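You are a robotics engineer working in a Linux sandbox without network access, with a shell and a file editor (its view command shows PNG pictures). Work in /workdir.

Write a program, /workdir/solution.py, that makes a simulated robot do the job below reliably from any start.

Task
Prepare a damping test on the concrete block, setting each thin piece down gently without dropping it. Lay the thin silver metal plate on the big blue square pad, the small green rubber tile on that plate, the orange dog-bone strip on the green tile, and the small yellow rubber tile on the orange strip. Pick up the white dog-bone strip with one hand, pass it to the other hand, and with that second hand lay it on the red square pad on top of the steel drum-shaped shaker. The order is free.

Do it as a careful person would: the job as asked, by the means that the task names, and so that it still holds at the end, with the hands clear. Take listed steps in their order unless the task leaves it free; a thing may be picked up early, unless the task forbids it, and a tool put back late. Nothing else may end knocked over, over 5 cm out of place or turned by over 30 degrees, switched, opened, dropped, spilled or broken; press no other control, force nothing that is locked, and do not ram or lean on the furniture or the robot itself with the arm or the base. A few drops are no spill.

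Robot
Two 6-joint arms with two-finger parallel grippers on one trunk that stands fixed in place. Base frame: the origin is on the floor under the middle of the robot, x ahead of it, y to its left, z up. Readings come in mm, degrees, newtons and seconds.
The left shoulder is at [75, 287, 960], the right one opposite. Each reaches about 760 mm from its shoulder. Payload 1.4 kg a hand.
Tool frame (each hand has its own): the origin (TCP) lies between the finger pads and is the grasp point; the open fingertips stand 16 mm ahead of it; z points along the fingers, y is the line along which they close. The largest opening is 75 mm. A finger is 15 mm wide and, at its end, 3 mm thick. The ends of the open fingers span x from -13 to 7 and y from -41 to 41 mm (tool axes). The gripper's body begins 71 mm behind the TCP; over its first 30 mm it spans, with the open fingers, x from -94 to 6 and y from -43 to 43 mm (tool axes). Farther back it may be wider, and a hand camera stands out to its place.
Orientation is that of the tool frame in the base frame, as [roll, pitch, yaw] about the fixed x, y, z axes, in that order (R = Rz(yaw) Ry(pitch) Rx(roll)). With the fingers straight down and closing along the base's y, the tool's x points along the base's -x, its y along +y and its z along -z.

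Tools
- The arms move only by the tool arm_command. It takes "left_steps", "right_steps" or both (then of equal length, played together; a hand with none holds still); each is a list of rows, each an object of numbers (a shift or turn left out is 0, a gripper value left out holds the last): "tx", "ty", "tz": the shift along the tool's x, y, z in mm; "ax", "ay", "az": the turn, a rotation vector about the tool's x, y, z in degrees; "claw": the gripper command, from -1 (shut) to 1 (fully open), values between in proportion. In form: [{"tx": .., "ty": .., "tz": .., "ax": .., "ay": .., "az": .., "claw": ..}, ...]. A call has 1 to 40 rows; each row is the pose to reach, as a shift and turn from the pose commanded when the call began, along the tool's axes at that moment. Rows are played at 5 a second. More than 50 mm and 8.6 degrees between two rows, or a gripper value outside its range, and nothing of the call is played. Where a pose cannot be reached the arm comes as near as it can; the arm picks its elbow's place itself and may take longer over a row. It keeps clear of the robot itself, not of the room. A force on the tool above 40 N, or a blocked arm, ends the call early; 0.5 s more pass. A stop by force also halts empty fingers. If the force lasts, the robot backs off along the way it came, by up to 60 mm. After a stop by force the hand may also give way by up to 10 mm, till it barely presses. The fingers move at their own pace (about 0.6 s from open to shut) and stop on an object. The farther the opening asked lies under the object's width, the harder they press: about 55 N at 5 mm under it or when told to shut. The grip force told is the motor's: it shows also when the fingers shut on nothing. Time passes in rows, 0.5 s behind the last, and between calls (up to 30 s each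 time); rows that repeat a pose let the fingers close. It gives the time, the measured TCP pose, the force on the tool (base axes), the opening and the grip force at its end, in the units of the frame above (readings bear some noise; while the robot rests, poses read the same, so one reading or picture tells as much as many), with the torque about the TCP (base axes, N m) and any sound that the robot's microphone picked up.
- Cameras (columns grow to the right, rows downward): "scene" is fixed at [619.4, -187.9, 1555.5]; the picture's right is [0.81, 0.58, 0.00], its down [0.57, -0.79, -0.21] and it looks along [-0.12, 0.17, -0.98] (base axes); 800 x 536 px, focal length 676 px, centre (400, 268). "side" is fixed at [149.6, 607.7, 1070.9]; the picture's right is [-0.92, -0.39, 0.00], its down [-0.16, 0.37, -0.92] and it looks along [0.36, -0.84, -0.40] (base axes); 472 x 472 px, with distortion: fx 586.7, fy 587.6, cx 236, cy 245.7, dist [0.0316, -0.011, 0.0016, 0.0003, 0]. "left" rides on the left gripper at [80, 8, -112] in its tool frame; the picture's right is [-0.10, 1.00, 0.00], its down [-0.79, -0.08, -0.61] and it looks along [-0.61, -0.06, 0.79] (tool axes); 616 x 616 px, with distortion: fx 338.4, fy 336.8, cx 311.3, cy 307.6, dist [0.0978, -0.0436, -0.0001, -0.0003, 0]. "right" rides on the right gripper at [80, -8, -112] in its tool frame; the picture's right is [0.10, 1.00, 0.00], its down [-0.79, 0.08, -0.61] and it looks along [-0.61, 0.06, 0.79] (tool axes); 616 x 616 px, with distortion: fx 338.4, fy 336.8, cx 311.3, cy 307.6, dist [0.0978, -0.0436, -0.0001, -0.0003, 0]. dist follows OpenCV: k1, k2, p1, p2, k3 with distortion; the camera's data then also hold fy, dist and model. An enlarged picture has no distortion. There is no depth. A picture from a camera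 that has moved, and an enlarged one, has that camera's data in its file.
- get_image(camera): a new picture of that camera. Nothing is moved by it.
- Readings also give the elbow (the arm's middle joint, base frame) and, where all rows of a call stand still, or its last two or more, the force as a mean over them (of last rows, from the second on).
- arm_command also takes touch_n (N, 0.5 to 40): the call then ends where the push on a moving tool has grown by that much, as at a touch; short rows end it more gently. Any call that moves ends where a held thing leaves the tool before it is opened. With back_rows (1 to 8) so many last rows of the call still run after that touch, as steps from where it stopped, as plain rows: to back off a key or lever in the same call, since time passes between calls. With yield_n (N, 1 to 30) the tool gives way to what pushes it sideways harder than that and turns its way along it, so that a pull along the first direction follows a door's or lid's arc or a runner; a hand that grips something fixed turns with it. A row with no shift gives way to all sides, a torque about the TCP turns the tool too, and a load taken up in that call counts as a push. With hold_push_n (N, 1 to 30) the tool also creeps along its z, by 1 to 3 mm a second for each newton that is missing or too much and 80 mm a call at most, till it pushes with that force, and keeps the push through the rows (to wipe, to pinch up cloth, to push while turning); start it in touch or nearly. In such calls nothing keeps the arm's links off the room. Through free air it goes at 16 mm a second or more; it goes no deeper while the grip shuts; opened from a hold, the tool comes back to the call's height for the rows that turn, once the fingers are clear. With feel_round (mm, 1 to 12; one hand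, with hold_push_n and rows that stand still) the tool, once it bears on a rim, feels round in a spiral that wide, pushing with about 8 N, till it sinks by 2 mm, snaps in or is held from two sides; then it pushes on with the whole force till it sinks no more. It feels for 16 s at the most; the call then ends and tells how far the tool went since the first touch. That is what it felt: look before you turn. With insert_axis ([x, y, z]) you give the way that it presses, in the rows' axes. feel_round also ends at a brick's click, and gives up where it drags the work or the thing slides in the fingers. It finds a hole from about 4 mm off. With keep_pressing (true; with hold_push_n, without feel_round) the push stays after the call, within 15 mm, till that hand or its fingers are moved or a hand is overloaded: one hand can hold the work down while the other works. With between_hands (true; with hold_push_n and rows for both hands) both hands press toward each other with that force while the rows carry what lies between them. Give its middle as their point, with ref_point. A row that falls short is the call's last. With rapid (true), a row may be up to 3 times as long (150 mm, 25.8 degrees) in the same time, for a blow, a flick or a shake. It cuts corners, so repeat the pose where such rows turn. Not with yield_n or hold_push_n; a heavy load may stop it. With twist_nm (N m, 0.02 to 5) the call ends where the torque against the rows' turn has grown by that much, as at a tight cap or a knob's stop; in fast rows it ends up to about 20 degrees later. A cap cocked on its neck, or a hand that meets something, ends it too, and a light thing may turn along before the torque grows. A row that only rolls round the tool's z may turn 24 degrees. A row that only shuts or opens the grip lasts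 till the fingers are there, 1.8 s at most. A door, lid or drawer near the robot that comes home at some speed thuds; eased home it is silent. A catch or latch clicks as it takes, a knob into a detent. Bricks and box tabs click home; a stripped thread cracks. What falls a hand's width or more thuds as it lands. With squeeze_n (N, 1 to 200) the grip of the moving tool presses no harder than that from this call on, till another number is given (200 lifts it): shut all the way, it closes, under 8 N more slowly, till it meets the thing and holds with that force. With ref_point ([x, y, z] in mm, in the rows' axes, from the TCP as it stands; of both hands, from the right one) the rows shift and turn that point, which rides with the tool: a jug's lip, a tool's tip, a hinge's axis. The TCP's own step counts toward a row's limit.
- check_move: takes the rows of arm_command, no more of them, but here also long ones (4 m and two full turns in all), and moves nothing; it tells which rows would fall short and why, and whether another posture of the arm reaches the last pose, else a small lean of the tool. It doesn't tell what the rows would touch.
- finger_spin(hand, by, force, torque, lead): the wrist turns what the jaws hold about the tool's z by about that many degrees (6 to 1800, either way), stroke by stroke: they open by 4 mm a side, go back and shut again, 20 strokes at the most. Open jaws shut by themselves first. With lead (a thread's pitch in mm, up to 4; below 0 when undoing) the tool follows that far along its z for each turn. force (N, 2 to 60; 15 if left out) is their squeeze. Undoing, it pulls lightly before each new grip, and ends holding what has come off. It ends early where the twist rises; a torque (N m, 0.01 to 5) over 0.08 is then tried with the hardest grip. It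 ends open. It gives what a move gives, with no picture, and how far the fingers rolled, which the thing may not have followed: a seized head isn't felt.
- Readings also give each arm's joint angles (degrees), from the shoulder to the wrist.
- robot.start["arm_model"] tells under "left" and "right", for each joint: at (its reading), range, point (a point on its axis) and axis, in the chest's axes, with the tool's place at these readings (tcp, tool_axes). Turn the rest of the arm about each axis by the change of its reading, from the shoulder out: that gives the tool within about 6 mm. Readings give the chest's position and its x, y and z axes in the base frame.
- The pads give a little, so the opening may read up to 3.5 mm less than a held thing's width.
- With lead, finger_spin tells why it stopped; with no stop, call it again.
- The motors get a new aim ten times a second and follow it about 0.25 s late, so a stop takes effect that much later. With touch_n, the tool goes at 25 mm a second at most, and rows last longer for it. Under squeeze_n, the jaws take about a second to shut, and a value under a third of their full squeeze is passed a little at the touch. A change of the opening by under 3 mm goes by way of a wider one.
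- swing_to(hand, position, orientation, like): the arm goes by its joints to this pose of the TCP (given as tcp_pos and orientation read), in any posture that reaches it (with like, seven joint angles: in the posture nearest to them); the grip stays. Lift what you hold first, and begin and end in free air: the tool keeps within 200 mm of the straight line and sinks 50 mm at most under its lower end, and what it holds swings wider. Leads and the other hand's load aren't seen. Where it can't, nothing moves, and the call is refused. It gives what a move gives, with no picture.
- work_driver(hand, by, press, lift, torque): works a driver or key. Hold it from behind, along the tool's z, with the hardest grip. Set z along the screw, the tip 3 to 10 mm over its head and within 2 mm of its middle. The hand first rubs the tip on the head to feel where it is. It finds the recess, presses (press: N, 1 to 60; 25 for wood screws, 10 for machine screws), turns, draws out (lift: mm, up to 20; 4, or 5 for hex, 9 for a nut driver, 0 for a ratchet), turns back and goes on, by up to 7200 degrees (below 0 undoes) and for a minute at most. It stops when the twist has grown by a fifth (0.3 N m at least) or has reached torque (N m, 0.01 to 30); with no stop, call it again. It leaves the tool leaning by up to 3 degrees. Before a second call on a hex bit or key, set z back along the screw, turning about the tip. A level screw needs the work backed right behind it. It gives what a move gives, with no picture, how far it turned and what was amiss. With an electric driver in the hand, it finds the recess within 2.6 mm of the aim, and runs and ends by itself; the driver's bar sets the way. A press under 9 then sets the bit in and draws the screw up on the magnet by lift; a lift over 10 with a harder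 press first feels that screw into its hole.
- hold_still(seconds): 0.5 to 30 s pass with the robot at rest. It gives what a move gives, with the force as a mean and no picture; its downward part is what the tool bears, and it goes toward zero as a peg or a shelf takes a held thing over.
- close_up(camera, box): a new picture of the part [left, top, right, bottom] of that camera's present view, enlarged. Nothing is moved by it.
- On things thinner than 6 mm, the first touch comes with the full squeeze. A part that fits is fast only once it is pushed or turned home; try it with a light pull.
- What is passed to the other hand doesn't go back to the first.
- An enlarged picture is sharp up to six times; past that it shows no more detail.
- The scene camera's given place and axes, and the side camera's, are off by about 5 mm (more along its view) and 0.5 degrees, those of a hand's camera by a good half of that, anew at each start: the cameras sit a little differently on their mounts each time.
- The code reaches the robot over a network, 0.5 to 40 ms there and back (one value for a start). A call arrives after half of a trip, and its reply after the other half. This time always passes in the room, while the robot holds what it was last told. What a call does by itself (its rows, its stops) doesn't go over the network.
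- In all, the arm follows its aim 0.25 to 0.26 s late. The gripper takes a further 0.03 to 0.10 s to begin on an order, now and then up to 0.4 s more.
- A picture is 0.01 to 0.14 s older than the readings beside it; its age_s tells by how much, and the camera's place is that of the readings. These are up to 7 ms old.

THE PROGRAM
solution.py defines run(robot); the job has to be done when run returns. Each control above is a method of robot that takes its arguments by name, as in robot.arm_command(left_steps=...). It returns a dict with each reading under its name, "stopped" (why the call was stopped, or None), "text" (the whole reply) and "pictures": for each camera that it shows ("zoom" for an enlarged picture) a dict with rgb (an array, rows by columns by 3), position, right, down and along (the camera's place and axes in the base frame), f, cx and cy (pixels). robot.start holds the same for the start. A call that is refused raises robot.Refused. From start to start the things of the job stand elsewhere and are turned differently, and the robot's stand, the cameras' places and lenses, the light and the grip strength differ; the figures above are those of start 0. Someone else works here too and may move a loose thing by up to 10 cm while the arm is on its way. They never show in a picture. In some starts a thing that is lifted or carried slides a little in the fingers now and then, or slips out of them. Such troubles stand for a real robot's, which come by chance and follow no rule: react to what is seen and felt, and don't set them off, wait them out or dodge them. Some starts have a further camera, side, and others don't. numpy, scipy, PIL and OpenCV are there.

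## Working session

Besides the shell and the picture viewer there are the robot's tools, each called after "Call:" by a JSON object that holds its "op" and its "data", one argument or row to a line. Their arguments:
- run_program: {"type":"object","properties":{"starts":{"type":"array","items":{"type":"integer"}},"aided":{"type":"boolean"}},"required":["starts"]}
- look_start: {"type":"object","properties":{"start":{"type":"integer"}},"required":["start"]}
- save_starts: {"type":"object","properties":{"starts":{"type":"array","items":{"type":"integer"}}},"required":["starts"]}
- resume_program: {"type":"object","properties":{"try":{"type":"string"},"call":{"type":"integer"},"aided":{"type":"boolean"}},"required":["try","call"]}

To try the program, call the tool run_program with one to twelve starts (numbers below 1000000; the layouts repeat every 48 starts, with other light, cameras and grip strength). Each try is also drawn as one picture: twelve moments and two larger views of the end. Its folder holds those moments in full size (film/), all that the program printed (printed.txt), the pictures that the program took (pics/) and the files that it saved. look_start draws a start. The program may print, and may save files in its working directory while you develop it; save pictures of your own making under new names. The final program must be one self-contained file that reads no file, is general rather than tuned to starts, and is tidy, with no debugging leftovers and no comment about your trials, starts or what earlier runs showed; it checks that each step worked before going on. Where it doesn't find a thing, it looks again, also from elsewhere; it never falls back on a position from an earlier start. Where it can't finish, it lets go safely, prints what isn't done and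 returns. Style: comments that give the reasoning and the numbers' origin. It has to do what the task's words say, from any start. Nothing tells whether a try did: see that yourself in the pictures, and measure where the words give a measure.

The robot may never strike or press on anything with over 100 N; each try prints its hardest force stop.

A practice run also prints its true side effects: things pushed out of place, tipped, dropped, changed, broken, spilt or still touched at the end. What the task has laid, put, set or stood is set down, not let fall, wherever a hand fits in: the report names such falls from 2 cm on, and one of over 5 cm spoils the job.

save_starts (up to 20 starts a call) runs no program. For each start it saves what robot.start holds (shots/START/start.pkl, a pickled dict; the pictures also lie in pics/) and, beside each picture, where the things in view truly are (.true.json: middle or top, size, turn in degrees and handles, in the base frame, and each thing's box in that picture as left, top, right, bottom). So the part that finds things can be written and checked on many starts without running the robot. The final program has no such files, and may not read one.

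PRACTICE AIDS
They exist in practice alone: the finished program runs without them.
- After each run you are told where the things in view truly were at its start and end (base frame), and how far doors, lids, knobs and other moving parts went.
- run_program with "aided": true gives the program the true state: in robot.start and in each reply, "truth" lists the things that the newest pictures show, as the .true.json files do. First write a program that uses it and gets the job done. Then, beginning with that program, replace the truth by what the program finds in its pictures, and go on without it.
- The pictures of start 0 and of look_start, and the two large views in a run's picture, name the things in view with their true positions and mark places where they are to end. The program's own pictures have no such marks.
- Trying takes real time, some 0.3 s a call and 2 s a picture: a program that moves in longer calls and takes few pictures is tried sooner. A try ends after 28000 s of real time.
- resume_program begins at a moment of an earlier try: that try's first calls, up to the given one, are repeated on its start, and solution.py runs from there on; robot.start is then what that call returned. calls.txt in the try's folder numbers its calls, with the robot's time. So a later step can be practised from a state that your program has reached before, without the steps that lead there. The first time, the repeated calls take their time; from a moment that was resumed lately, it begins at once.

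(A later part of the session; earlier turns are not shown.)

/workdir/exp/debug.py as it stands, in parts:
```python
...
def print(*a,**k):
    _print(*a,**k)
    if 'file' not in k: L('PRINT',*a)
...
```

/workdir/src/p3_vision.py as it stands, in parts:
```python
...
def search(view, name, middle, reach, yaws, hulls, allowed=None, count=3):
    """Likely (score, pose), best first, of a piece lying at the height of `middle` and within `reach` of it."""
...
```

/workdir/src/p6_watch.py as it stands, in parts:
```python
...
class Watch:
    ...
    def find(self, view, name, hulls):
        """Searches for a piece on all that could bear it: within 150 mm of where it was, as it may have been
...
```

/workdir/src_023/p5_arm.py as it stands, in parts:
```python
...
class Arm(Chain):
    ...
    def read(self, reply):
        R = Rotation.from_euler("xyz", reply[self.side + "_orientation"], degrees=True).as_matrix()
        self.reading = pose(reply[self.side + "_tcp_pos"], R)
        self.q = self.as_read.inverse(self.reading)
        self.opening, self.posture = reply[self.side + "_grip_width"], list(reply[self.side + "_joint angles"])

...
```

Call:
{"op": "run_program", "data": {
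  "starts": [480,481,482,483,484,485,486,487,488,489,490,491]
}}

```text
start 480: the program ran to its end; ended at 278 s after 146 calls; force stops 0; side effects: none; picture: runs/029_start480/film.png
truly, at the start (base frame, mm): shim middle [492.0, -228.0, 551.0], turned -49.0 degrees; impact pad middle [463.0, -42.0, 560.0], turned -89.0 degrees; rubber sample middle [474.0, 92.0, 558.0], turned -91.0 degrees; tensile coupon middle [610.0, 25.0, 553.0], turned 8.0 degrees; tensile coupon middle [571.0, 107.0, 553.0], turned -8.0 degrees; impact pad middle [670.0, -170.0, 896.0], turned -90.0 degrees; rubber sample middle [535.0, -25.0, 580.0], turned -90.0 degrees; specimen shaker table middle [673.0, -174.0, 868.0], slid to -0.0 (shut -5.0, open 5.0)
truly, at the end (base frame, mm): shim middle [465.0, -42.0, 571.0], turned 30.0 degrees; impact pad middle [463.0, -42.0, 560.0], turned -89.0 degrees; rubber sample middle [469.0, -43.0, 580.0], turned -149.0 degrees; tensile coupon middle [470.0, -44.0, 591.0], turned -40.0 degrees; tensile coupon middle [674.0, -171.0, 909.0], turned -170.0 degrees; impact pad middle [670.0, -170.0, 896.0], turned -90.0 degrees; rubber sample middle [474.0, -48.0, 602.0], turned -39.0 degrees; sweep controller power switch middle [452.0, -506.0, 616.0], turned to -0.0 degrees (shut 0.0, open 44.0); specimen shaker table middle [673.0, -174.0, 868.0], slid to -0.0 (shut -5.0, open 5.0); sweep controller level dial middle [457.0, -580.0, 619.0], turned to 0.0 degrees (shut 0.0, open 100.0); right wing middle [778.0, 468.0, 979.0], turned to 0.0 degrees (shut -5.0, open 5.0)
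truly, parts that move: specimen shaker table slides from -5 (shut) to 5 (open) mm: -0 at the start, -0.1 to -0 on the way, -0 at the end; sweep controller power switch turns from 0 (shut) to 44 (open) degrees: -0 at the start, -0 to -0 on the way, -0 at the end; sweep controller level dial turns from 0 (shut) to 100 (open) degrees: 0 at the start, 0 to 0 on the way, 0 at the end; grey cooling blower speed dial turns from 0 (shut) to 100 (open) degrees: 0 at the start, 0 to 0 on the way, 0 at the end; right wing turns from -5 (shut) to 5 (open) degrees: 0 at the start, 0 to 0 on the way, 0 at the end; sweep controller start button slides from 0 (shut) to 3 (open) mm: -0 at the start, -0 to -0 on the way, -0 at the end
Done: the stack stands on the blue pad and the white strip lies on the red pad.
calls 146 looks 49 cpu 63

start 481: the program ran to its end; ended at 268 s after 138 calls; force stops 0; side effects: none; picture: runs/029_start481/film.png
truly, at the start (base frame, mm): shim middle [439.0, -111.0, 551.0], turned 173.0 degrees; impact pad middle [409.0, -34.0, 560.0], turned -9.0 degrees; rubber sample middle [390.0, 108.0, 558.0], turned -145.0 degrees; tensile coupon middle [619.0, 147.0, 553.0], turned 175.0 degrees; tensile coupon middle [550.0, 195.0, 553.0], turned 0.0 degrees; impact pad middle [620.0, -70.0, 896.0], turned -90.0 degrees; rubber sample middle [485.0, 75.0, 580.0], turned -90.0 degrees; specimen shaker table middle [623.0, -74.0, 868.0], slid to -0.0 (shut -5.0, open 5.0)
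truly, at the end (base frame, mm): shim middle [409.0, -36.0, 571.0], turned -140.0 degrees; impact pad middle [409.0, -34.0, 560.0], turned -8.0 degrees; rubber sample middle [410.0, -36.0, 580.0], turned 141.0 degrees; tensile coupon middle [411.0, -38.0, 591.0], turned 141.0 degrees; tensile coupon middle [623.0, -68.0, 909.0], turned -160.0 degrees; impact pad middle [620.0, -70.0, 896.0], turned -90.0 degrees; rubber sample middle [411.0, -37.0, 602.0], turned -129.0 degrees; sweep controller power switch middle [402.0, -406.0, 616.0], turned to -0.0 degrees (shut 0.0, open 44.0); sweep controller level dial middle [407.0, -480.0, 619.0], turned to 0.0 degrees (shut 0.0, open 100.0); sweep controller start button middle [412.0, -554.0, 617.0], slid to -0.0 (shut 0.0, open 3.0); right wing middle [728.0, 568.0, 979.0], turned to 0.0 degrees (shut -5.0, open 5.0)
truly, parts that move: specimen shaker table slides from -5 (shut) to 5 (open) mm: -0 at the start, -0.1 to -0 on the way, -0 at the end; sweep controller power switch turns from 0 (shut) to 44 (open) degrees: -0 at the start, -0 to -0 on the way, -0 at the end; sweep controller level dial turns from 0 (shut) to 100 (open) degrees: 0 at the start, 0 to 0 on the way, 0 at the end; sweep controller start button slides from 0 (shut) to 3 (open) mm: -0 at the start, -0 to -0 on the way, -0 at the end; grey cooling blower speed dial turns from 0 (shut) to 100 (open) degrees: 0 at the start, 0 to 0 on the way, 0 at the end; right wing turns from -5 (shut) to 5 (open) degrees: 0 at the start, 0 to 0 on the way, 0 at the end
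Done: the stack stands on the blue pad and the white strip lies on the red pad.
calls 138 looks 50 cpu 69

start 482: the program ran to its end; ended at 298 s after 152 calls; force stops 0; side effects: none; picture: runs/029_start482/film.png
truly, at the start (base frame, mm): shim middle [572.0, -173.0, 551.0], turned 72.0 degrees; impact pad middle [421.0, -53.0, 560.0], turned -45.0 degrees; rubber sample middle [367.0, 11.0, 558.0], turned -17.0 degrees; tensile coupon middle [438.0, 92.0, 553.0], turned -137.0 degrees; tensile coupon middle [546.0, 219.0, 553.0], turned -150.0 degrees; impact pad middle [665.0, 0.0, 896.0], turned -45.0 degrees; rubber sample middle [467.0, 7.0, 580.0], turned -45.0 degrees; right wing middle [289.0, 528.0, 979.0], turned to 0.0 degrees (shut -5.0, open 5.0); specimen shaker table middle [670.0, 0.0, 868.0], slid to -0.0 (shut -5.0, open 5.0)
truly, at the end (base frame, mm): shim middle [420.0, -54.0, 571.0], turned 30.0 degrees; impact pad middle [421.0, -53.0, 560.0], turned -45.0 degrees; rubber sample middle [419.0, -54.0, 580.0], turned 41.0 degrees; tensile coupon middle [422.0, -55.0, 591.0], turned 131.0 degrees; tensile coupon middle [662.0, -2.0, 909.0], turned 30.0 degrees; impact pad middle [665.0, 0.0, 896.0], turned -45.0 degrees; rubber sample middle [422.0, -55.0, 602.0], turned -139.0 degrees; right wing middle [289.0, 528.0, 979.0], turned to 0.0 degrees (shut -5.0, open 5.0); specimen shaker table middle [670.0, 0.0, 868.0], slid to -0.0 (shut -5.0, open 5.0)
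truly, parts that move: right wing turns from -5 (shut) to 5 (open) degrees: 0 at the start, 0 to 0 on the way, 0 at the end; specimen shaker table slides from -5 (shut) to 5 (open) mm: -0 at the start, -0.1 to -0 on the way, -0 at the end; right aileron turns from -20 (shut) to 20 (open) degrees: -0 at the start, -0 to -0 on the way, -0 at the end; sweep controller power switch turns from 0 (shut) to 44 (open) degrees: -0 at the start, -0 to -0 on the way, -0 at the end; sweep controller level dial turns from 0 (shut) to 100 (open) degrees: 0 at the start, 0 to 0 on the way, 0 at the end; grey cooling blower speed dial turns from 0 (shut) to 100 (open) degrees: 0 at the start, 0 to 0 on the way, 0 at the end
Done: the stack stands on the blue pad and the white strip lies on the red pad.
calls 152 looks 52 cpu 72

start 483: the program ran to its end; ended at 279 s after 143 calls; force stops 0; side effects: none; picture: runs/029_start483/film.png
truly, at the start (base frame, mm): shim middle [440.0, -192.0, 551.0], turned -118.0 degrees; impact pad middle [405.0, -56.0, 560.0], turned 179.0 degrees; rubber sample middle [434.0, 29.0, 558.0], turned 142.0 degrees; tensile coupon middle [550.0, 35.0, 553.0], turned 0.0 degrees; tensile coupon middle [603.0, 103.0, 553.0], turned 172.0 degrees; impact pad middle [620.0, -170.0, 896.0], turned -90.0 degrees; rubber sample middle [485.0, -25.0, 580.0], turned -90.0 degrees; specimen shaker table middle [623.0, -174.0, 868.0], slid to -0.0 (shut -5.0, open 5.0)
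truly, at the end (base frame, mm): shim middle [406.0, -55.0, 571.0], turned -150.0 degrees; impact pad middle [405.0, -56.0, 560.0], turned 179.0 degrees; rubber sample middle [408.0, -55.0, 580.0], turned -149.0 degrees; tensile coupon middle [411.0, -58.0, 591.0], turned -40.0 degrees; tensile coupon middle [625.0, -169.0, 909.0], turned 10.0 degrees; impact pad middle [620.0, -170.0, 896.0], turned -90.0 degrees; rubber sample middle [412.0, -59.0, 602.0], turned -130.0 degrees; specimen shaker table middle [623.0, -174.0, 868.0], slid to -0.0 (shut -5.0, open 5.0); right wing middle [728.0, 468.0, 979.0], turned to 0.0 degrees (shut -5.0, open 5.0); sweep controller power switch middle [402.0, -506.0, 616.0], turned to -0.0 degrees (shut 0.0, open 44.0); sweep controller level dial middle [407.0, -580.0, 619.0], turned to 0.0 degrees (shut 0.0, open 100.0); battery pack middle [417.0, 821.0, 1005.0], turned -79.0 degrees
truly, parts that move: specimen shaker table slides from -5 (shut) to 5 (open) mm: -0 at the start, -0.2 to -0 on the way, -0 at the end; sweep controller power switch turns from 0 (shut) to 44 (open) degrees: -0 at the start, -0 to -0 on the way, -0 at the end; sweep controller level dial turns from 0 (shut) to 100 (open) degrees: 0 at the start, 0 to 0 on the way, 0 at the end; grey cooling blower speed dial turns from 0 (shut) to 100 (open) degrees: 0 at the start, 0 to 0 on the way, 0 at the end; right wing turns from -5 (shut) to 5 (open) degrees: 0 at the start, 0 to 0 on the way, 0 at the end; aircraft propeller turns from 0 (shut) to 360 (open) degrees: -0 at the start, -0 to -0 on the way, -0 at the end
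Done: the stack stands on the blue pad and the white strip lies on the red pad.
calls 143 looks 51 cpu 72

start 484: the program ran to its end; ended at 277 s after 139 calls; force stops 0; side effects: none; picture: runs/029_start484/film.png
truly, at the start (base frame, mm): shim middle [558.0, -224.0, 551.0], turned -69.0 degrees; impact pad middle [421.0, -53.0, 560.0], turned -45.0 degrees; rubber sample middle [322.0, 32.0, 558.0], turned -35.0 degrees; tensile coupon middle [468.0, 76.0, 553.0], turned 55.0 degrees; tensile coupon middle [501.0, 178.0, 553.0], turned -45.0 degrees; impact pad middle [665.0, 0.0, 896.0], turned -45.0 degrees; rubber sample middle [467.0, 7.0, 580.0], turned -45.0 degrees; right wing middle [289.0, 528.0, 979.0], turned to 0.0 degrees (shut -5.0, open 5.0); right aileron middle [587.0, 419.0, 966.0], turned to -0.0 degrees (shut -20.0, open 20.0); specimen shaker table middle [670.0, -1.0, 868.0], slid to -0.0 (shut -5.0, open 5.0)
truly, at the end (base frame, mm): shim middle [424.0, -52.0, 571.0], turned -70.0 degrees; impact pad middle [421.0, -53.0, 560.0], turned -45.0 degrees; rubber sample middle [426.0, -55.0, 580.0], turned -130.0 degrees; tensile coupon middle [427.0, -55.0, 591.0], turned 21.0 degrees; tensile coupon middle [668.0, 3.0, 909.0], turned -149.0 degrees; impact pad middle [665.0, 0.0, 896.0], turned -45.0 degrees; rubber sample middle [429.0, -54.0, 602.0], turned 21.0 degrees; right wing middle [289.0, 528.0, 979.0], turned to 0.0 degrees (shut -5.0, open 5.0); right aileron middle [587.0, 419.0, 966.0], turned to -0.0 degrees (shut -20.0, open 20.0); specimen shaker table middle [670.0, -1.0, 868.0], slid to -0.0 (shut -5.0, open 5.0)
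truly, parts that move: right wing turns from -5 (shut) to 5 (open) degrees: 0 at the start, 0 to 0 on the way, 0 at the end; right aileron turns from -20 (shut) to 20 (open) degrees: -0 at the start, -0 to -0 on the way, -0 at the end; specimen shaker table slides from -5 (shut) to 5 (open) mm: -0 at the start, -0.1 to -0 on the way, -0 at the end; grey cooling blower speed dial turns from 0 (shut) to 100 (open) degrees: 0 at the start, 0 to 0 on the way, 0 at the end; sweep controller power switch turns from 0 (shut) to 44 (open) degrees: -0 at the start, -0 to -0 on the way, -0 at the end; sweep controller level dial turns from 0 (shut) to 100 (open) degrees: 0 at the start, 0 to 0 on the way, 0 at the end; sweep controller start button slides from 0 (shut) to 3 (open) mm: -0 at the start, -0 to -0 on the way, -0 at the end
Done: the stack stands on the blue pad and the white strip lies on the red pad.
calls 139 looks 49 cpu 67

start 485: the program ran to its end; ended at 265 s after 135 calls; force stops 0; side effects: none; picture: runs/029_start485/film.png
truly, at the start (base frame, mm): shim middle [394.0, -106.0, 551.0], turned 88.0 degrees; impact pad middle [399.0, 28.0, 560.0], turned 102.0 degrees; rubber sample middle [391.0, 134.0, 558.0], turned 163.0 degrees; tensile coupon middle [573.0, 76.0, 553.0], turned -177.0 degrees; tensile coupon middle [541.0, 143.0, 553.0], turned -4.0 degrees; impact pad middle [620.0, -120.0, 896.0], turned -90.0 degrees; rubber sample middle [485.0, 25.0, 580.0], turned -90.0 degrees; specimen shaker table middle [623.0, -124.0, 868.0], slid to -0.0 (shut -5.0, open 5.0)
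truly, at the end (base frame, mm): shim middle [401.0, 28.0, 571.0], turned 100.0 degrees; impact pad middle [399.0, 28.0, 560.0], turned 102.0 degrees; rubber sample middle [401.0, 28.0, 580.0], turned 50.0 degrees; tensile coupon middle [403.0, 26.0, 591.0], turned 140.0 degrees; tensile coupon middle [623.0, -119.0, 909.0], turned -170.0 degrees; impact pad middle [620.0, -120.0, 896.0], turned -90.0 degrees; rubber sample middle [405.0, 24.0, 602.0], turned -131.0 degrees; sweep controller power switch middle [402.0, -456.0, 616.0], turned to -0.0 degrees (shut 0.0, open 44.0); sweep controller level dial middle [407.0, -530.0, 619.0], turned to 0.0 degrees (shut 0.0, open 100.0); right wing middle [728.0, 519.0, 979.0], turned to 0.0 degrees (shut -5.0, open 5.0); specimen shaker table middle [623.0, -124.0, 868.0], slid to -0.1 (shut -5.0, open 5.0); sweep controller start button middle [412.0, -604.0, 617.0], slid to -0.0 (shut 0.0, open 3.0)
truly, parts that move: specimen shaker table slides from -5 (shut) to 5 (open) mm: -0 at the start, -0.3 to -0 on the way, -0.1 at the end; sweep controller power switch turns from 0 (shut) to 44 (open) degrees: -0 at the start, -0 to -0 on the way, -0 at the end; sweep controller level dial turns from 0 (shut) to 100 (open) degrees: 0 at the start, 0 to 0 on the way, 0 at the end; sweep controller start button slides from 0 (shut) to 3 (open) mm: -0 at the start, -0 to -0 on the way, -0 at the end; grey cooling blower speed dial turns from 0 (shut) to 100 (open) degrees: 0 at the start, 0 to 0 on the way, 0 at the end; right wing turns from -5 (shut) to 5 (open) degrees: 0 at the start, 0 to 0 on the way, 0 at the end
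Done: the stack stands on the blue pad and the white strip lies on the red pad.
calls 135 looks 49 cpu 68

start 486: the program ran to its end; ended at 272 s after 142 calls; force stops 0; side effects: none; picture: runs/029_start486/film.png
truly, at the start (base frame, mm): shim middle [456.0, -185.0, 551.0], turned -177.0 degrees; impact pad middle [402.0, -25.0, 560.0], turned -126.0 degrees; rubber sample middle [417.0, 99.0, 558.0], turned 82.0 degrees; tensile coupon middle [550.0, 85.0, 553.0], turned 0.0 degrees; tensile coupon middle [607.0, 142.0, 553.0], turned 164.0 degrees; impact pad middle [620.0, -120.0, 896.0], turned -90.0 degrees; rubber sample middle [485.0, 25.0, 580.0], turned -90.0 degrees; specimen shaker table middle [623.0, -124.0, 868.0], slid to -0.0 (shut -5.0, open 5.0)
truly, at the end (base frame, mm): shim middle [405.0, -22.0, 571.0], turned -140.0 degrees; impact pad middle [402.0, -25.0, 560.0], turned -126.0 degrees; rubber sample middle [407.0, -23.0, 580.0], turned 130.0 degrees; tensile coupon middle [406.0, -23.0, 591.0], turned -39.0 degrees; tensile coupon middle [623.0, -119.0, 909.0], turned 9.0 degrees; impact pad middle [620.0, -120.0, 896.0], turned -90.0 degrees; rubber sample middle [408.0, -24.0, 602.0], turned -129.0 degrees; sweep controller power switch middle [402.0, -456.0, 616.0], turned to -0.0 degrees (shut 0.0, open 44.0); sweep controller level dial middle [407.0, -530.0, 619.0], turned to 0.0 degrees (shut 0.0, open 100.0); right wing middle [728.0, 518.0, 979.0], turned to 0.0 degrees (shut -5.0, open 5.0); specimen shaker table middle [623.0, -124.0, 868.0], slid to -0.1 (shut -5.0, open 5.0); sweep controller start button middle [412.0, -604.0, 617.0], slid to -0.0 (shut 0.0, open 3.0)
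truly, parts that move: specimen shaker table slides from -5 (shut) to 5 (open) mm: -0 at the start, -0.3 to -0 on the way, -0.1 at the end; sweep controller power switch turns from 0 (shut) to 44 (open) degrees: -0 at the start, -0 to -0 on the way, -0 at the end; sweep controller level dial turns from 0 (shut) to 100 (open) degrees: 0 at the start, 0 to 0 on the way, 0 at the end; sweep controller start button slides from 0 (shut) to 3 (open) mm: -0 at the start, -0 to -0 on the way, -0 at the end; grey cooling blower speed dial turns from 0 (shut) to 100 (open) degrees: 0 at the start, 0 to 0 on the way, 0 at the end; right wing turns from -5 (shut) to 5 (open) degrees: 0 at the start, 0 to 0 on the way, 0 at the end
Done: the stack stands on the blue pad and the white strip lies on the red pad.
calls 142 looks 50 cpu 66

start 487: the program ran to its end; ended at 269 s after 139 calls; force stops 0; side effects: none; picture: runs/029_start487/film.png
truly, at the start (base frame, mm): shim middle [401.0, -214.0, 551.0], turned -81.0 degrees; impact pad middle [410.0, -35.0, 560.0], turned -90.0 degrees; rubber sample middle [406.0, 43.0, 558.0], turned -35.0 degrees; tensile coupon middle [580.0, 29.0, 553.0], turned -4.0 degrees; tensile coupon middle [490.0, 61.0, 553.0], turned 94.0 degrees; impact pad middle [620.0, -170.0, 896.0], turned -90.0 degrees; rubber sample middle [485.0, -25.0, 580.0], turned -90.0 degrees; specimen shaker table middle [623.0, -174.0, 868.0], slid to -0.0 (shut -5.0, open 5.0)
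truly, at the end (base frame, mm): shim middle [411.0, -35.0, 571.0], turned -139.0 degrees; impact pad middle [410.0, -35.0, 560.0], turned -90.0 degrees; rubber sample middle [412.0, -34.0, 580.0], turned 42.0 degrees; tensile coupon middle [412.0, -36.0, 591.0], turned -40.0 degrees; tensile coupon middle [623.0, -170.0, 909.0], turned 10.0 degrees; impact pad middle [620.0, -170.0, 896.0], turned -90.0 degrees; rubber sample middle [414.0, -38.0, 602.0], turned -40.0 degrees; specimen shaker table middle [623.0, -174.0, 868.0], slid to -0.0 (shut -5.0, open 5.0); sweep controller power switch middle [402.0, -506.0, 616.0], turned to -0.0 degrees (shut 0.0, open 44.0); right wing middle [728.0, 468.0, 979.0], turned to 0.0 degrees (shut -5.0, open 5.0); sweep controller level dial middle [407.0, -580.0, 619.0], turned to 0.0 degrees (shut 0.0, open 100.0)
truly, parts that move: specimen shaker table slides from -5 (shut) to 5 (open) mm: -0 at the start, -0.3 to -0 on the way, -0 at the end; sweep controller power switch turns from 0 (shut) to 44 (open) degrees: -0 at the start, -0 to -0 on the way, -0 at the end; sweep controller level dial turns from 0 (shut) to 100 (open) degrees: 0 at the start, 0 to 0 on the way, 0 at the end; grey cooling blower speed dial turns from 0 (shut) to 100 (open) degrees: 0 at the start, 0 to 0 on the way, 0 at the end; right wing turns from -5 (shut) to 5 (open) degrees: 0 at the start, 0 to 0 on the way, 0 at the end; sweep controller start button slides from 0 (shut) to 3 (open) mm: -0 at the start, -0 to -0 on the way, -0 at the end
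Done: the stack stands on the blue pad and the white strip lies on the red pad.
calls 139 looks 49 cpu 69

start 488: the program ran to its end; ended at 315 s after 159 calls; force stops 0; side effects: none; picture: runs/029_start488/film.png
truly, at the start (base frame, mm): shim middle [508.0, -153.0, 551.0], turned -90.0 degrees; impact pad middle [441.0, -88.0, 560.0], turned 62.0 degrees; rubber sample middle [389.0, 34.0, 558.0], turned 151.0 degrees; tensile coupon middle [521.0, 118.0, 553.0], turned -130.0 degrees; tensile coupon middle [460.0, 134.0, 553.0], turned 46.0 degrees; impact pad middle [665.0, 0.0, 896.0], turned -45.0 degrees; rubber sample middle [467.0, 7.0, 580.0], turned -45.0 degrees; right wing middle [289.0, 528.0, 979.0], turned to 0.0 degrees (shut -5.0, open 5.0); right aileron middle [586.0, 419.0, 966.0], turned to -0.0 degrees (shut -20.0, open 20.0); specimen shaker table middle [670.0, 0.0, 868.0], slid to -0.0 (shut -5.0, open 5.0)
truly, at the end (base frame, mm): shim middle [444.0, -86.0, 571.0], turned -30.0 degrees; impact pad middle [441.0, -88.0, 560.0], turned 62.0 degrees; rubber sample middle [445.0, -85.0, 580.0], turned 121.0 degrees; tensile coupon middle [449.0, -83.0, 591.0], turned -150.0 degrees; tensile coupon middle [668.0, 3.0, 909.0], turned -150.0 degrees; impact pad middle [665.0, 0.0, 896.0], turned -45.0 degrees; rubber sample middle [452.0, -80.0, 602.0], turned -60.0 degrees; right wing middle [289.0, 528.0, 979.0], turned to 0.0 degrees (shut -5.0, open 5.0); right aileron middle [586.0, 419.0, 966.0], turned to -0.0 degrees (shut -20.0, open 20.0); specimen shaker table middle [670.0, 0.0, 868.0], slid to -0.0 (shut -5.0, open 5.0)
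truly, parts that move: right wing turns from -5 (shut) to 5 (open) degrees: 0 at the start, 0 to 0 on the way, 0 at the end; right aileron turns from -20 (shut) to 20 (open) degrees: -0 at the start, -0 to -0 on the way, -0 at the end; specimen shaker table slides from -5 (shut) to 5 (open) mm: -0 at the start, -0.1 to -0 on the way, -0 at the end; grey cooling blower speed dial turns from 0 (shut) to 100 (open) degrees: 0 at the start, 0 to 0 on the way, 0 at the end; sweep controller power switch turns from 0 (shut) to 44 (open) degrees: -0 at the start, -0 to -0 on the way, -0 at the end; sweep controller level dial turns from 0 (shut) to 100 (open) degrees: 0 at the start, 0 to 0 on the way, 0 at the end
Setback: the orange piece slipped out of the left hand.
Done: the stack stands on the blue pad and the white strip lies on the red pad.
calls 159 looks 54 cpu 82

start 489: the program ran to its end; ended at 281 s after 141 calls; force stops 0; side effects: none; picture: runs/029_start489/film.png
truly, at the start (base frame, mm): shim middle [398.0, -147.0, 551.0], turned -153.0 degrees; impact pad middle [440.0, -64.0, 560.0], turned -82.0 degrees; rubber sample middle [427.0, 134.0, 558.0], turned -158.0 degrees; tensile coupon middle [549.0, 100.0, 553.0], turned 9.0 degrees; tensile coupon middle [550.0, 145.0, 553.0], turned 0.0 degrees; impact pad middle [620.0, -120.0, 896.0], turned -90.0 degrees; rubber sample middle [485.0, 25.0, 580.0], turned -90.0 degrees; specimen shaker table middle [623.0, -124.0, 868.0], slid to -0.0 (shut -5.0, open 5.0)
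truly, at the end (base frame, mm): shim middle [440.0, -64.0, 571.0], turned -140.0 degrees; impact pad middle [440.0, -64.0, 560.0], turned -82.0 degrees; rubber sample middle [440.0, -64.0, 580.0], turned 141.0 degrees; tensile coupon middle [442.0, -66.0, 591.0], turned -39.0 degrees; tensile coupon middle [624.0, -119.0, 909.0], turned -170.0 degrees; impact pad middle [620.0, -120.0, 896.0], turned -90.0 degrees; rubber sample middle [443.0, -67.0, 602.0], turned -130.0 degrees; sweep controller power switch middle [402.0, -456.0, 616.0], turned to -0.0 degrees (shut 0.0, open 44.0); sweep controller level dial middle [407.0, -530.0, 619.0], turned to 0.0 degrees (shut 0.0, open 100.0); right wing middle [728.0, 519.0, 979.0], turned to 0.0 degrees (shut -5.0, open 5.0); specimen shaker table middle [623.0, -124.0, 868.0], slid to -0.0 (shut -5.0, open 5.0); sweep controller start button middle [412.0, -604.0, 617.0], slid to -0.0 (shut 0.0, open 3.0)
truly, parts that move: specimen shaker table slides from -5 (shut) to 5 (open) mm: -0 at the start, -0.2 to -0 on the way, -0 at the end; sweep controller power switch turns from 0 (shut) to 44 (open) degrees: -0 at the start, -0 to -0 on the way, -0 at the end; sweep controller level dial turns from 0 (shut) to 100 (open) degrees: 0 at the start, 0 to 0 on the way, 0 at the end; sweep controller start button slides from 0 (shut) to 3 (open) mm: -0 at the start, -0 to -0 on the way, -0 at the end; grey cooling blower speed dial turns from 0 (shut) to 100 (open) degrees: 0 at the start, 0 to 0 on the way, 0 at the end; right wing turns from -5 (shut) to 5 (open) degrees: 0 at the start, 0 to 0 on the way, 0 at the end
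Done: the stack stands on the blue pad and the white strip lies on the red pad.
calls 141 looks 50 cpu 69

start 490: the program ran to its end; ended at 329 s after 147 calls; force stops 0; side effects: none; picture: runs/029_start490/film.png
truly, at the start (base frame, mm): shim middle [476.0, 196.0, 551.0], turned -89.0 degrees; impact pad middle [427.0, 264.0, 560.0], turned 24.0 degrees; rubber sample middle [260.0, 421.0, 558.0], turned 141.0 degrees; tensile coupon middle [358.0, 505.0, 553.0], turned -87.0 degrees; tensile coupon middle [426.0, 600.0, 553.0], turned -18.0 degrees; impact pad middle [559.0, 389.0, 896.0], turned -45.0 degrees; rubber sample middle [361.0, 396.0, 580.0], turned -45.0 degrees; specimen shaker table middle [564.0, 388.0, 868.0], slid to -0.0 (shut -5.0, open 5.0)
truly, at the end (base frame, mm): shim middle [427.0, 263.0, 571.0], turned -50.0 degrees; impact pad middle [428.0, 265.0, 560.0], turned 25.0 degrees; rubber sample middle [427.0, 263.0, 580.0], turned 51.0 degrees; tensile coupon middle [428.0, 263.0, 591.0], turned 159.0 degrees; tensile coupon middle [552.0, 377.0, 909.0], turned -120.0 degrees; impact pad middle [559.0, 389.0, 896.0], turned -45.0 degrees; rubber sample middle [429.0, 262.0, 602.0], turned -123.0 degrees; specimen shaker table middle [564.0, 388.0, 868.0], slid to -0.0 (shut -5.0, open 5.0); right aileron middle [480.0, 808.0, 966.0], turned to -0.0 degrees (shut -20.0, open 20.0)
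truly, parts that move: specimen shaker table slides from -5 (shut) to 5 (open) mm: -0 at the start, -0.1 to -0 on the way, -0 at the end; sweep controller power switch turns from 0 (shut) to 44 (open) degrees: -0 at the start, -0 to -0 on the way, -0 at the end; sweep controller level dial turns from 0 (shut) to 100 (open) degrees: 0 at the start, 0 to 0 on the way, 0 at the end; grey cooling blower speed dial turns from 0 (shut) to 100 (open) degrees: 0 at the start, 0 to 0 on the way, 0 at the end; right aileron turns from -20 (shut) to 20 (open) degrees: -0 at the start, -0 to -0 on the way, -0 at the end; sweep controller start button slides from 0 (shut) to 3 (open) mm: -0 at the start, -0 to -0 on the way, -0 at the end
Done: the stack stands on the blue pad and the white strip lies on the red pad.
calls 147 looks 51 cpu 93

start 491: the program ran to its end; ended at 270 s after 143 calls; force stops 0; side effects: none; picture: runs/029_start491/film.png
truly, at the start (base frame, mm): shim middle [456.0, -262.0, 551.0], turned 50.0 degrees; impact pad middle [401.0, -116.0, 560.0], turned 21.0 degrees; rubber sample middle [417.0, 24.0, 558.0], turned -112.0 degrees; tensile coupon middle [526.0, 38.0, 553.0], turned -175.0 degrees; tensile coupon middle [613.0, 81.0, 553.0], turned -179.0 degrees; impact pad middle [620.0, -170.0, 896.0], turned -90.0 degrees; rubber sample middle [485.0, -25.0, 580.0], turned -90.0 degrees; specimen shaker table middle [623.0, -174.0, 868.0], slid to -0.0 (shut -5.0, open 5.0)
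truly, at the end (base frame, mm): shim middle [402.0, -112.0, 571.0], turned 31.0 degrees; impact pad middle [400.0, -112.0, 560.0], turned 22.0 degrees; rubber sample middle [401.0, -112.0, 580.0], turned -149.0 degrees; tensile coupon middle [404.0, -116.0, 591.0], turned 120.0 degrees; tensile coupon middle [625.0, -169.0, 909.0], turned 10.0 degrees; impact pad middle [620.0, -170.0, 896.0], turned -90.0 degrees; rubber sample middle [407.0, -119.0, 602.0], turned -149.0 degrees; specimen shaker table middle [623.0, -174.0, 868.0], slid to -0.0 (shut -5.0, open 5.0); sweep controller power switch middle [402.0, -506.0, 616.0], turned to -0.0 degrees (shut 0.0, open 44.0); right wing middle [728.0, 468.0, 979.0], turned to 0.0 degrees (shut -5.0, open 5.0); sweep controller level dial middle [407.0, -580.0, 619.0], turned to 0.0 degrees (shut 0.0, open 100.0)
truly, parts that move: specimen shaker table slides from -5 (shut) to 5 (open) mm: -0 at the start, -0.3 to -0 on the way, -0 at the end; sweep controller power switch turns from 0 (shut) to 44 (open) degrees: -0 at the start, -0 to -0 on the way, -0 at the end; sweep controller level dial turns from 0 (shut) to 100 (open) degrees: 0 at the start, 0 to 0 on the way, 0 at the end; right wing turns from -5 (shut) to 5 (open) degrees: 0 at the start, 0 to 0 on the way, 0 at the end; aircraft propeller turns from 0 (shut) to 360 (open) degrees: -0 at the start, -0 to -0 on the way, -0 at the end; sweep controller start button slides from 0 (shut) to 3 (open) mm: -0 at the start, -0 to -0 on the way, -0 at the end; grey cooling blower speed dial turns from 0 (shut) to 100 (open) degrees: 0 at the start, 0 to 0 on the way, 0 at the end
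Done: the stack stands on the blue pad and the white strip lies on the red pad.
calls 143 looks 49 cpu 64
```

```bash
cd /workdir && ls runs/029_start488 | grep -v '^o[0-9]' | tr '\n' ' '; echo; python3 dev/an.py 029 | cut -c1-700; grep -B12 -A8 -m1 "slipped" runs/029_start488/trace.txt | cut -c1-260
```

```text
calls.txt film film.png looks.pkl paths.pkl pics printed.txt solution.py trace.txt 
029_start480 wL-47/35 H0.9/z625/-54/35 pR0/30 gL0/15 oL-8/40/k-10 yL0/55
      @55 pick-pl borne True calls3 miss[ 1.   0.8 -1.2] F[-5.3 -1.8   | @57 pick-pl grip r 0 -> 28.8 55.4N moved[5.5 1.9 0.4] | @139 lay-ye borne True calls2 miss[ 2.9 -3.5  1.4] F[-1.3  0.5  
029_start481 wL-47/35 wL-47/35 H0.9/z625/-54/35 pR0/30 gL0/15 oL-47/20 yL-7/50
      look3S wh->69mm,1d | @51 pick-pl grip r 0 -> 28.4 52.1N moved[6.  3.5 0.8] | @95 pick-or borne True calls3 miss[-2.2  1.4 -1.4] F[-13.2   4.1 | @122 lay-ye path least5 0.0s kind0 ends5,35
029_start482 wL-47/30 wL-47/45 H0.8/z625/-48/45 pR0/25 gL0/15 oL-47/15 yL-7/50
      look3S wh->63mm,-0d
029_start483 wL-47/40 H1.0/z625/-48/35 pR0/30 gR0/15 oL-47/20 oL-47/35 yL-7/50
      look11S hand-wh held 0.5 | look12S hand-wh dhold[-0.3 -0.1  4.2 -0.1 -3.9 -0. ] | look33S or->88mm,-0d | @127 lay-ye path least5 0.6s kind0 ends5,35
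029_start484 wL-47/25/l6 H0.8/z625/-48/50 pR0/0 gL0/15 oR8/25 yL0/55
      @12 pick-wh borne True calls4 miss[-0.3 -1.2 -4.4] F[-4.4  1.7   | @101 lay-or path least4 0.6s kind1 ends4,29
029_start485 wL-47/40 H1.0/z625/-48/35 pR0/0 gL0/15 oL-8/15/l-8 yL0/50
      @95 pick-or borne True calls3 miss[ 1.  -0.5 -1.5] F[-7.2  3.5   | @121 lay-ye path least6 0.4s kind0 ends6,35
029_start486 wL-47/40 H1.0/z625/-48/35 pR0/35 gL0/15 oL-47/15 yL-7/50
      @50 pick-pl grip r 0 -> 28.8 57.0N moved[3.9 0.8 0.4] | @126 lay-ye path least6 0.5s kind0 ends6,35
029_start487 wL-47/40 H1.0/z625/-48/35 pR0/0 gR0/15 oL-47/25 yL0/55
      @14 hand-wh path least6 0.0s kind1 ends7,48
029_start488 wL-47/30 H0.8/z625/-48/50 pR0/0 gR0/15 oL16/25/l-16/k-10 oR-8/40 yR-7/50
      @104 !! arm_command stopped in row 1 (left hand): the held thing left the tool; the commanded pose is now the measu | @104 T: the orange piece slipped out of the left hand | look36S or->new | @146 lay-ye path least6 0.5s kind0 ends6,35
029_start489 wL-47/40 H1.0/z625/-48/35 pR0/20 gL0/25 oL-16/15 yL-7/50
      @14 pick-wh grip l 0 -> 22.7 60.4N moved[ 3.1 -1.2  1. ] | look49S wh->1mm,-179d
029_start490 wL-47/30 H-0.0/z800/-54/90 pL0/-5 gL0/10 oL-16/15 yL-7/50/k10
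      look13S lay-wh held 0.5 | look14 lay-wh held 0.3 | look15 lay-wh held 0.2 | @60 pick-pl grip l 0 -> 28.5 53.3N moved[ 3.6 -0.2  0. ] | @108 pick-or borne True calls3 miss[-1.6 -1.9 -1.7] F[-3.5 -0.6   | @111 pick-or grip l 0 -> 6.7 53.4N moved[2.8 1.1 0. ] | @133 lay-ye path least5 2.3s kind0 ends5,34
029_start491 wL-53/45/k-10 H1.0/z625/-48/30 pR0/35 gR0/15 oL0/20 yL-7/50
      @112 lay-or borne True calls2 miss[ 2.7 -2.9  1. ] F[-0.8  1.8   | @127 lay-ye path least6 0.1s kind0 ends6,35
[ 94 194.1] look32S l or0.9/0.9 bo0.8/0.2 tip[510.7 154.5 594.7] d[-0.3 -0.6 -0.4  0.1  0.1 -0.1] 0.9s
[ 95 197.5]   move l len40 miss[-0.1 -0.3  0.4][ 0.1  0.2 -0.1] F[ 0.7 -0.7 -0.3] w20.8
[ 96 197.5] look33  l or0.9/0.8 bo0.9/0.2 tip[529.4 133.7 567. ] d[-0.8  0.6  0.3 -0.1  0.1 -0. ] 0.5s
[ 97 200.5]   move l len13 miss[ 1.9 -1.2  1.2][ 0.2 -0.2  0.1] F[-2.6  0.3  3.5] w20.8
[ 99 202.3]   touch l borne True calls3 miss[ 1.3 -1.4 -0.3] F[-6.2  3.5  8.5]
[100 202.3] look34  l or0.8/0.8 bo0.8/0.2 tip[531.1 133.1 553.8] d[-1.5  0.1  0.1 -0.  -0.  -0.1] 0.4s
[101 204.0]   grip l 0 -> 6.0 59.2N moved[ 2.6 -0.7  0.4]
[102 206.8]   move l len36 miss[-3.4  1.3 -4.7][-0.6  0.2 -0.1] F[0.6 0.5 0. ] w6.0
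[103 206.8] look35  l *or0.7/0.6 tip[522.3 140.9 579.7] d[ 0. -0. -0. -0.  0. -0.] dhold[ 0.1 -0.3  0.9  1.2  0.5  2.1] off[ 68.2 214.  -11.4] lev[ -1.1 -14.3] 0.4s
[103 206.8] == lay orange left
[103 206.8]   path least16 0.7s kind1 ends16,30
[104 214.1]   !! arm_command stopped in row 1 (left hand): the held thing left the tool; the commanded pose is now the measured one []
[104 214.1] TROUBLE the orange piece slipped out of the left hand
[104 214.1] PRINT Setback: the orange piece slipped out of the left hand.
[106 215.9]   grip l 12.0 -> 12.1 0.0N moved[ 0.  -0.  -0.1]
[107 215.9] look36S l or1.0/0.8 bo1.0/0.2 tip[520.3 141.2 579.1] d[ 0.1 -0.2 -0.2  0.1  0.1  0. ] or->[504.2 130.3 550. ] 1.7s
[107 215.9] == pick  orange right {'heading': 0.0, 'along': -8.0, 'tilt': 40.0, 'lean': 0.0, 'skew': 0.0, 'opening': 21.0}
[107 215.9]   path least21 0.5s kind1 ends21,69
[108 224.8]   move l len487 miss[-1.  -0.4 -2.9][ 0.2  0.6 -0.3] F[-2.2  0.9 -1.8] w12.1
[108 224.8]   path least34 0.7s kind1 ends99,34
[109 231.3]   move r len766 miss[1.7 0.5 3.5][ 0.1 -0.1 -0.3] F[ 4.2  4.9 -3.6] w21.1
```

View /workdir/runs/029_start488/film.png

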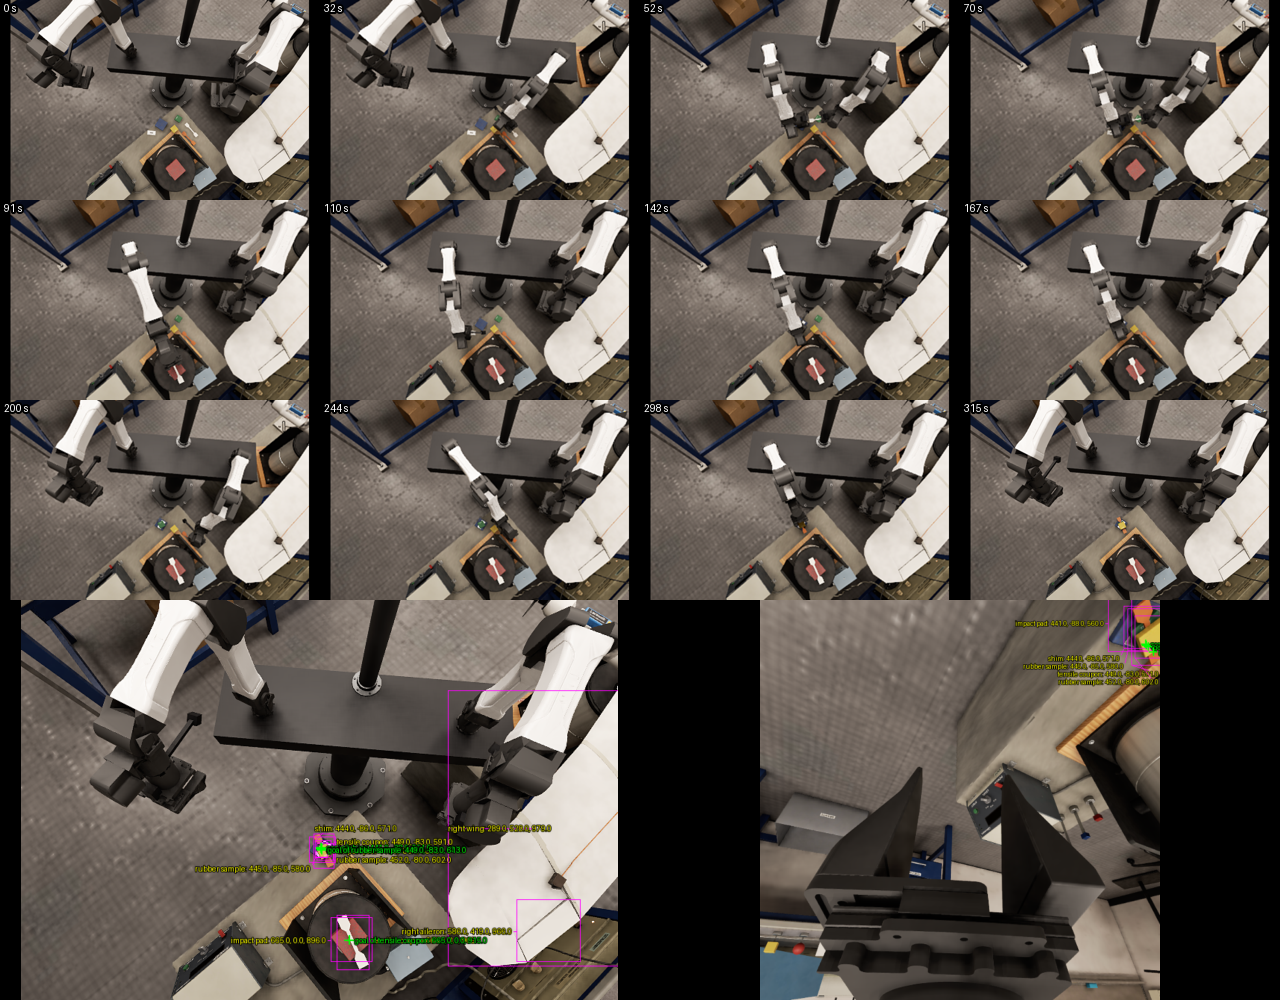

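```bash
cd /workdir && python3 - <<'E'
import glob,re,numpy as np
for f in sorted(glob.glob('runs/0[12]*_start*/trace.txt')):
    if f[5:8]<'013': continue
    L=open(f).read().split('\n')
    for i,l in enumerate(L):
        if '== pick' in l:
            g=eval(l[l.find('{'):])
            if abs(g['lean'])>=8:
                out=[]
                for m in L[i+1:i+40]:
                    if '== pick' in m: break
                    if 'touch' in m and len(out)<1: out.append(re.search(r'miss\[.*?\]',m)[0])
                    k=re.search(r'grip . 0 -> ([\d.]+) ([\d.]+)N',m)
                    if k: out.append(f'w{k[1]} {k[2]}N')
                    k=re.search(r'\*or([\d.]+).*dhold(\[.*?\]).*lev(\[.*?\])',m)
                    if k and len(out)<3: out.append(f'{k[2]} lev{k[3]}')
                    if 'TROUBLE' in m: out.append('T:'+m[-40:])
                if len(out)>1: print(f.split('/')[1][:3],f.split('/')[1][9:],l.split('pick')[1].split()[0],int(g['along']),int(g['tilt']),int(g['lean']),int(g['skew']),*out)
E
```

```text
013 0 orange -16 35 -8 0 miss[-0.5 -2.7  1.8] w6.7 54.7N [ 1.6  0.  -3.5  0.6  0.3 -0.2] lev[-0.1 -7.6]
013 11 white -53 35 -8 0 miss[-0.1 -0.2  1.2] w22.9 50.1N w22.7 50.3N
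013 4 white -47 30 8 0 miss[-0.2 -0.9  0.5] w22.6 53.6N w22.8 53.8N
013 5 orange -16 15 -8 0 miss[ 1.  -1.8  3.5] w6.8 54.9N [-1.3  0.1 -3.1  0.3 -1.4  0.5] lev[ 1.1 -7.7]
013 8 orange 16 25 -16 -10 miss[ 0.3 -0.6  0.9] w7.0 59.6N [-2.8 -0.6 -2.9  0.1  0.8  3.4] lev[ -2. -15.]
015 29 orange -16 15 -8 0 miss[-1.  -0.2 -0.6] w7.0 51.7N [ 1.   0.   0.9  0.3 -0.5  0.1] lev[-0.3 -7.3]
015 31 orange -16 20 -16 0 miss[ 0.9  0.1 -0.4] w6.9 50.2N [-0.2  0.1 -1.   0.1  0.   0.1] lev[ -0.2 -15.5]
015 32 orange 0 15 -8 0 miss[-1.9  1.5 -0.6] w7.0 56.0N [ 1.6  0.   0.7  0.4  0.6 -0.2] lev[-0.9 -7.5]
015 34 orange -16 35 16 0 miss[ 1.6  0.5 -2.1] w6.6 52.8N [-2.1 -0.   2.4  0.   1.5  0.2] lev[ -1.6 -14.7]
015 37 orange -16 15 -16 0 miss[-0.3  0.4 -0.2] w6.8 60.0N [0.1 0.2 1.1 0.1 0.2 0.7] lev[ -0.4 -15.4]
015 38 white -53 45 -8 10 miss[-0.9 -3.2 -6.6] T:ite piece is not to be seen in its place
015 38 white -53 50 -8 10 miss[ 2.  -2.3 -6.7] T:ite piece is not to be seen in its place
015 38 white -47 50 -8 10 miss[ -6.7   6.9 -17.6] T:ite piece is not to be seen in its place
016 34 white -47 35 -8 -10 miss[-0.7  0.1  0.6] w0.0 39.6N T: fingers shut to 0 mm on the white piece
016 34 orange -16 30 16 0 miss[ 0.1 -0.5 -2.7] w6.5 51.8N [-2.8 -0.   2.   0.5  0.8  0.2] lev[ -0.8 -15.2]
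016 38 white -47 55 -8 0 miss[ 1.1 -1.9 -6. ] w22.9 51.5N w22.8 51.9N
016 39 orange -16 20 -16 0 miss[ 0.8 -0.2 -1.1] w6.3 52.2N [ 0.6  0.3 -0.2  0.4  0.4  0.4] lev[ -0.4 -15.4]
016 40 orange -8 20 -16 0 miss[-2.3  0.7 -0.9] w6.5 52.1N [0.  0.4 0.4 1.2 0.2 1.1] lev[ -0.6 -14.1]
016 43 white 0 30 -8 0 miss[-0.8 -0.6 -0.3] w6.8 55.4N w22.8 54.8N
016 44 orange -47 25 8 0 miss[ 0.2  0.5 -1.1] w22.7 54.8N [-3.8 -0.4  1.9 -0.  -0.2  0.5] lev[ 0.1 -7.7]
016 45 orange 16 15 16 0 miss[ 0.2 -0.8 -0.2] w6.7 53.1N [-0.3 -0.1  2.3 -0.4  2.6 -0.8] lev[ -2.2 -17.1]
017 34 orange -16 35 16 0 miss[ 1.8 -0.5 -3.2] w6.4 52.3N [-4.7 -0.  -0.   0.6 -0.3  0.3] lev[  0.2 -14.5]
017 43 white 0 30 -8 0 miss[-1.9 -0.2 -0.8] w6.9 55.3N w22.9 54.9N
017 45 orange 16 15 16 0 miss[ 1.5 -0.7 -0.4] w6.6 53.1N [-0.4  0.1  1.1 -0.3  0.7 -0.4] lev[ -0.7 -16.5]
017 56 orange 16 25 -16 -10 miss[-0.5  0.9  0.6] w6.3 59.0N [-3.2 -0.1  2.   0.5  6.6  1.2] lev[ -6.7 -15.5]
017 79 orange -16 20 -16 0 miss[-1.3 -0.3  1.8] w7.0 50.0N [ 1.   0.5 -0.1  0.4  0.4  0.9] lev[ -0.6 -15.5]
017 91 white 0 30 -8 0 miss[ 0.7 -1.9  0.1] w6.9 55.2N w23.0 55.1N
017 91 orange -16 20 -8 0 miss[-1.5  0.7 -0.6] w6.8 55.2N [0.3 0.1 0.7 0.8 0.6 0.1] lev[-0.7 -6.9]
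023 101 orange -8 15 -8 0 miss[-0.9  1.3 -1.7] w6.8 55.1N [ 1.8  0.   0.2  0.4 -0.1  0.3] lev[-0.8 -6.8]
027 135 orange -16 20 -16 0 miss[-1.2  0.9 -0.9] w7.0 52.1N [1.  0.4 0.7 0.4 0.4 0.6] lev[ -0.6 -14.7]
028 120 orange -16 30 -8 0 miss[-0.8 -0.1 -1.1] w6.6 58.5N [0.9 0.  1.  1.  0.2 0. ] lev[-0.4 -6.6]
028 135 orange -16 20 -16 0 miss[-0.7  1.2 -1. ] w6.8 51.6N [1.3 0.3 0.9 0.3 0.5 0.2] lev[ -0.5 -15.1]
029 485 orange -8 15 -8 0 miss[ 1.  -0.5 -1.5] w7.0 55.3N [ 0.9 -0.1  0.   0.5  1.2  0.3] lev[-1.1 -7.3]
029 488 orange 16 25 -16 -10 miss[ 1.3 -1.4 -0.3] w6.0 59.2N [ 0.1 -0.3  0.9  1.2  0.5  2.1] lev[ -1.1 -14.3] T:range piece slipped out of the left hand
```

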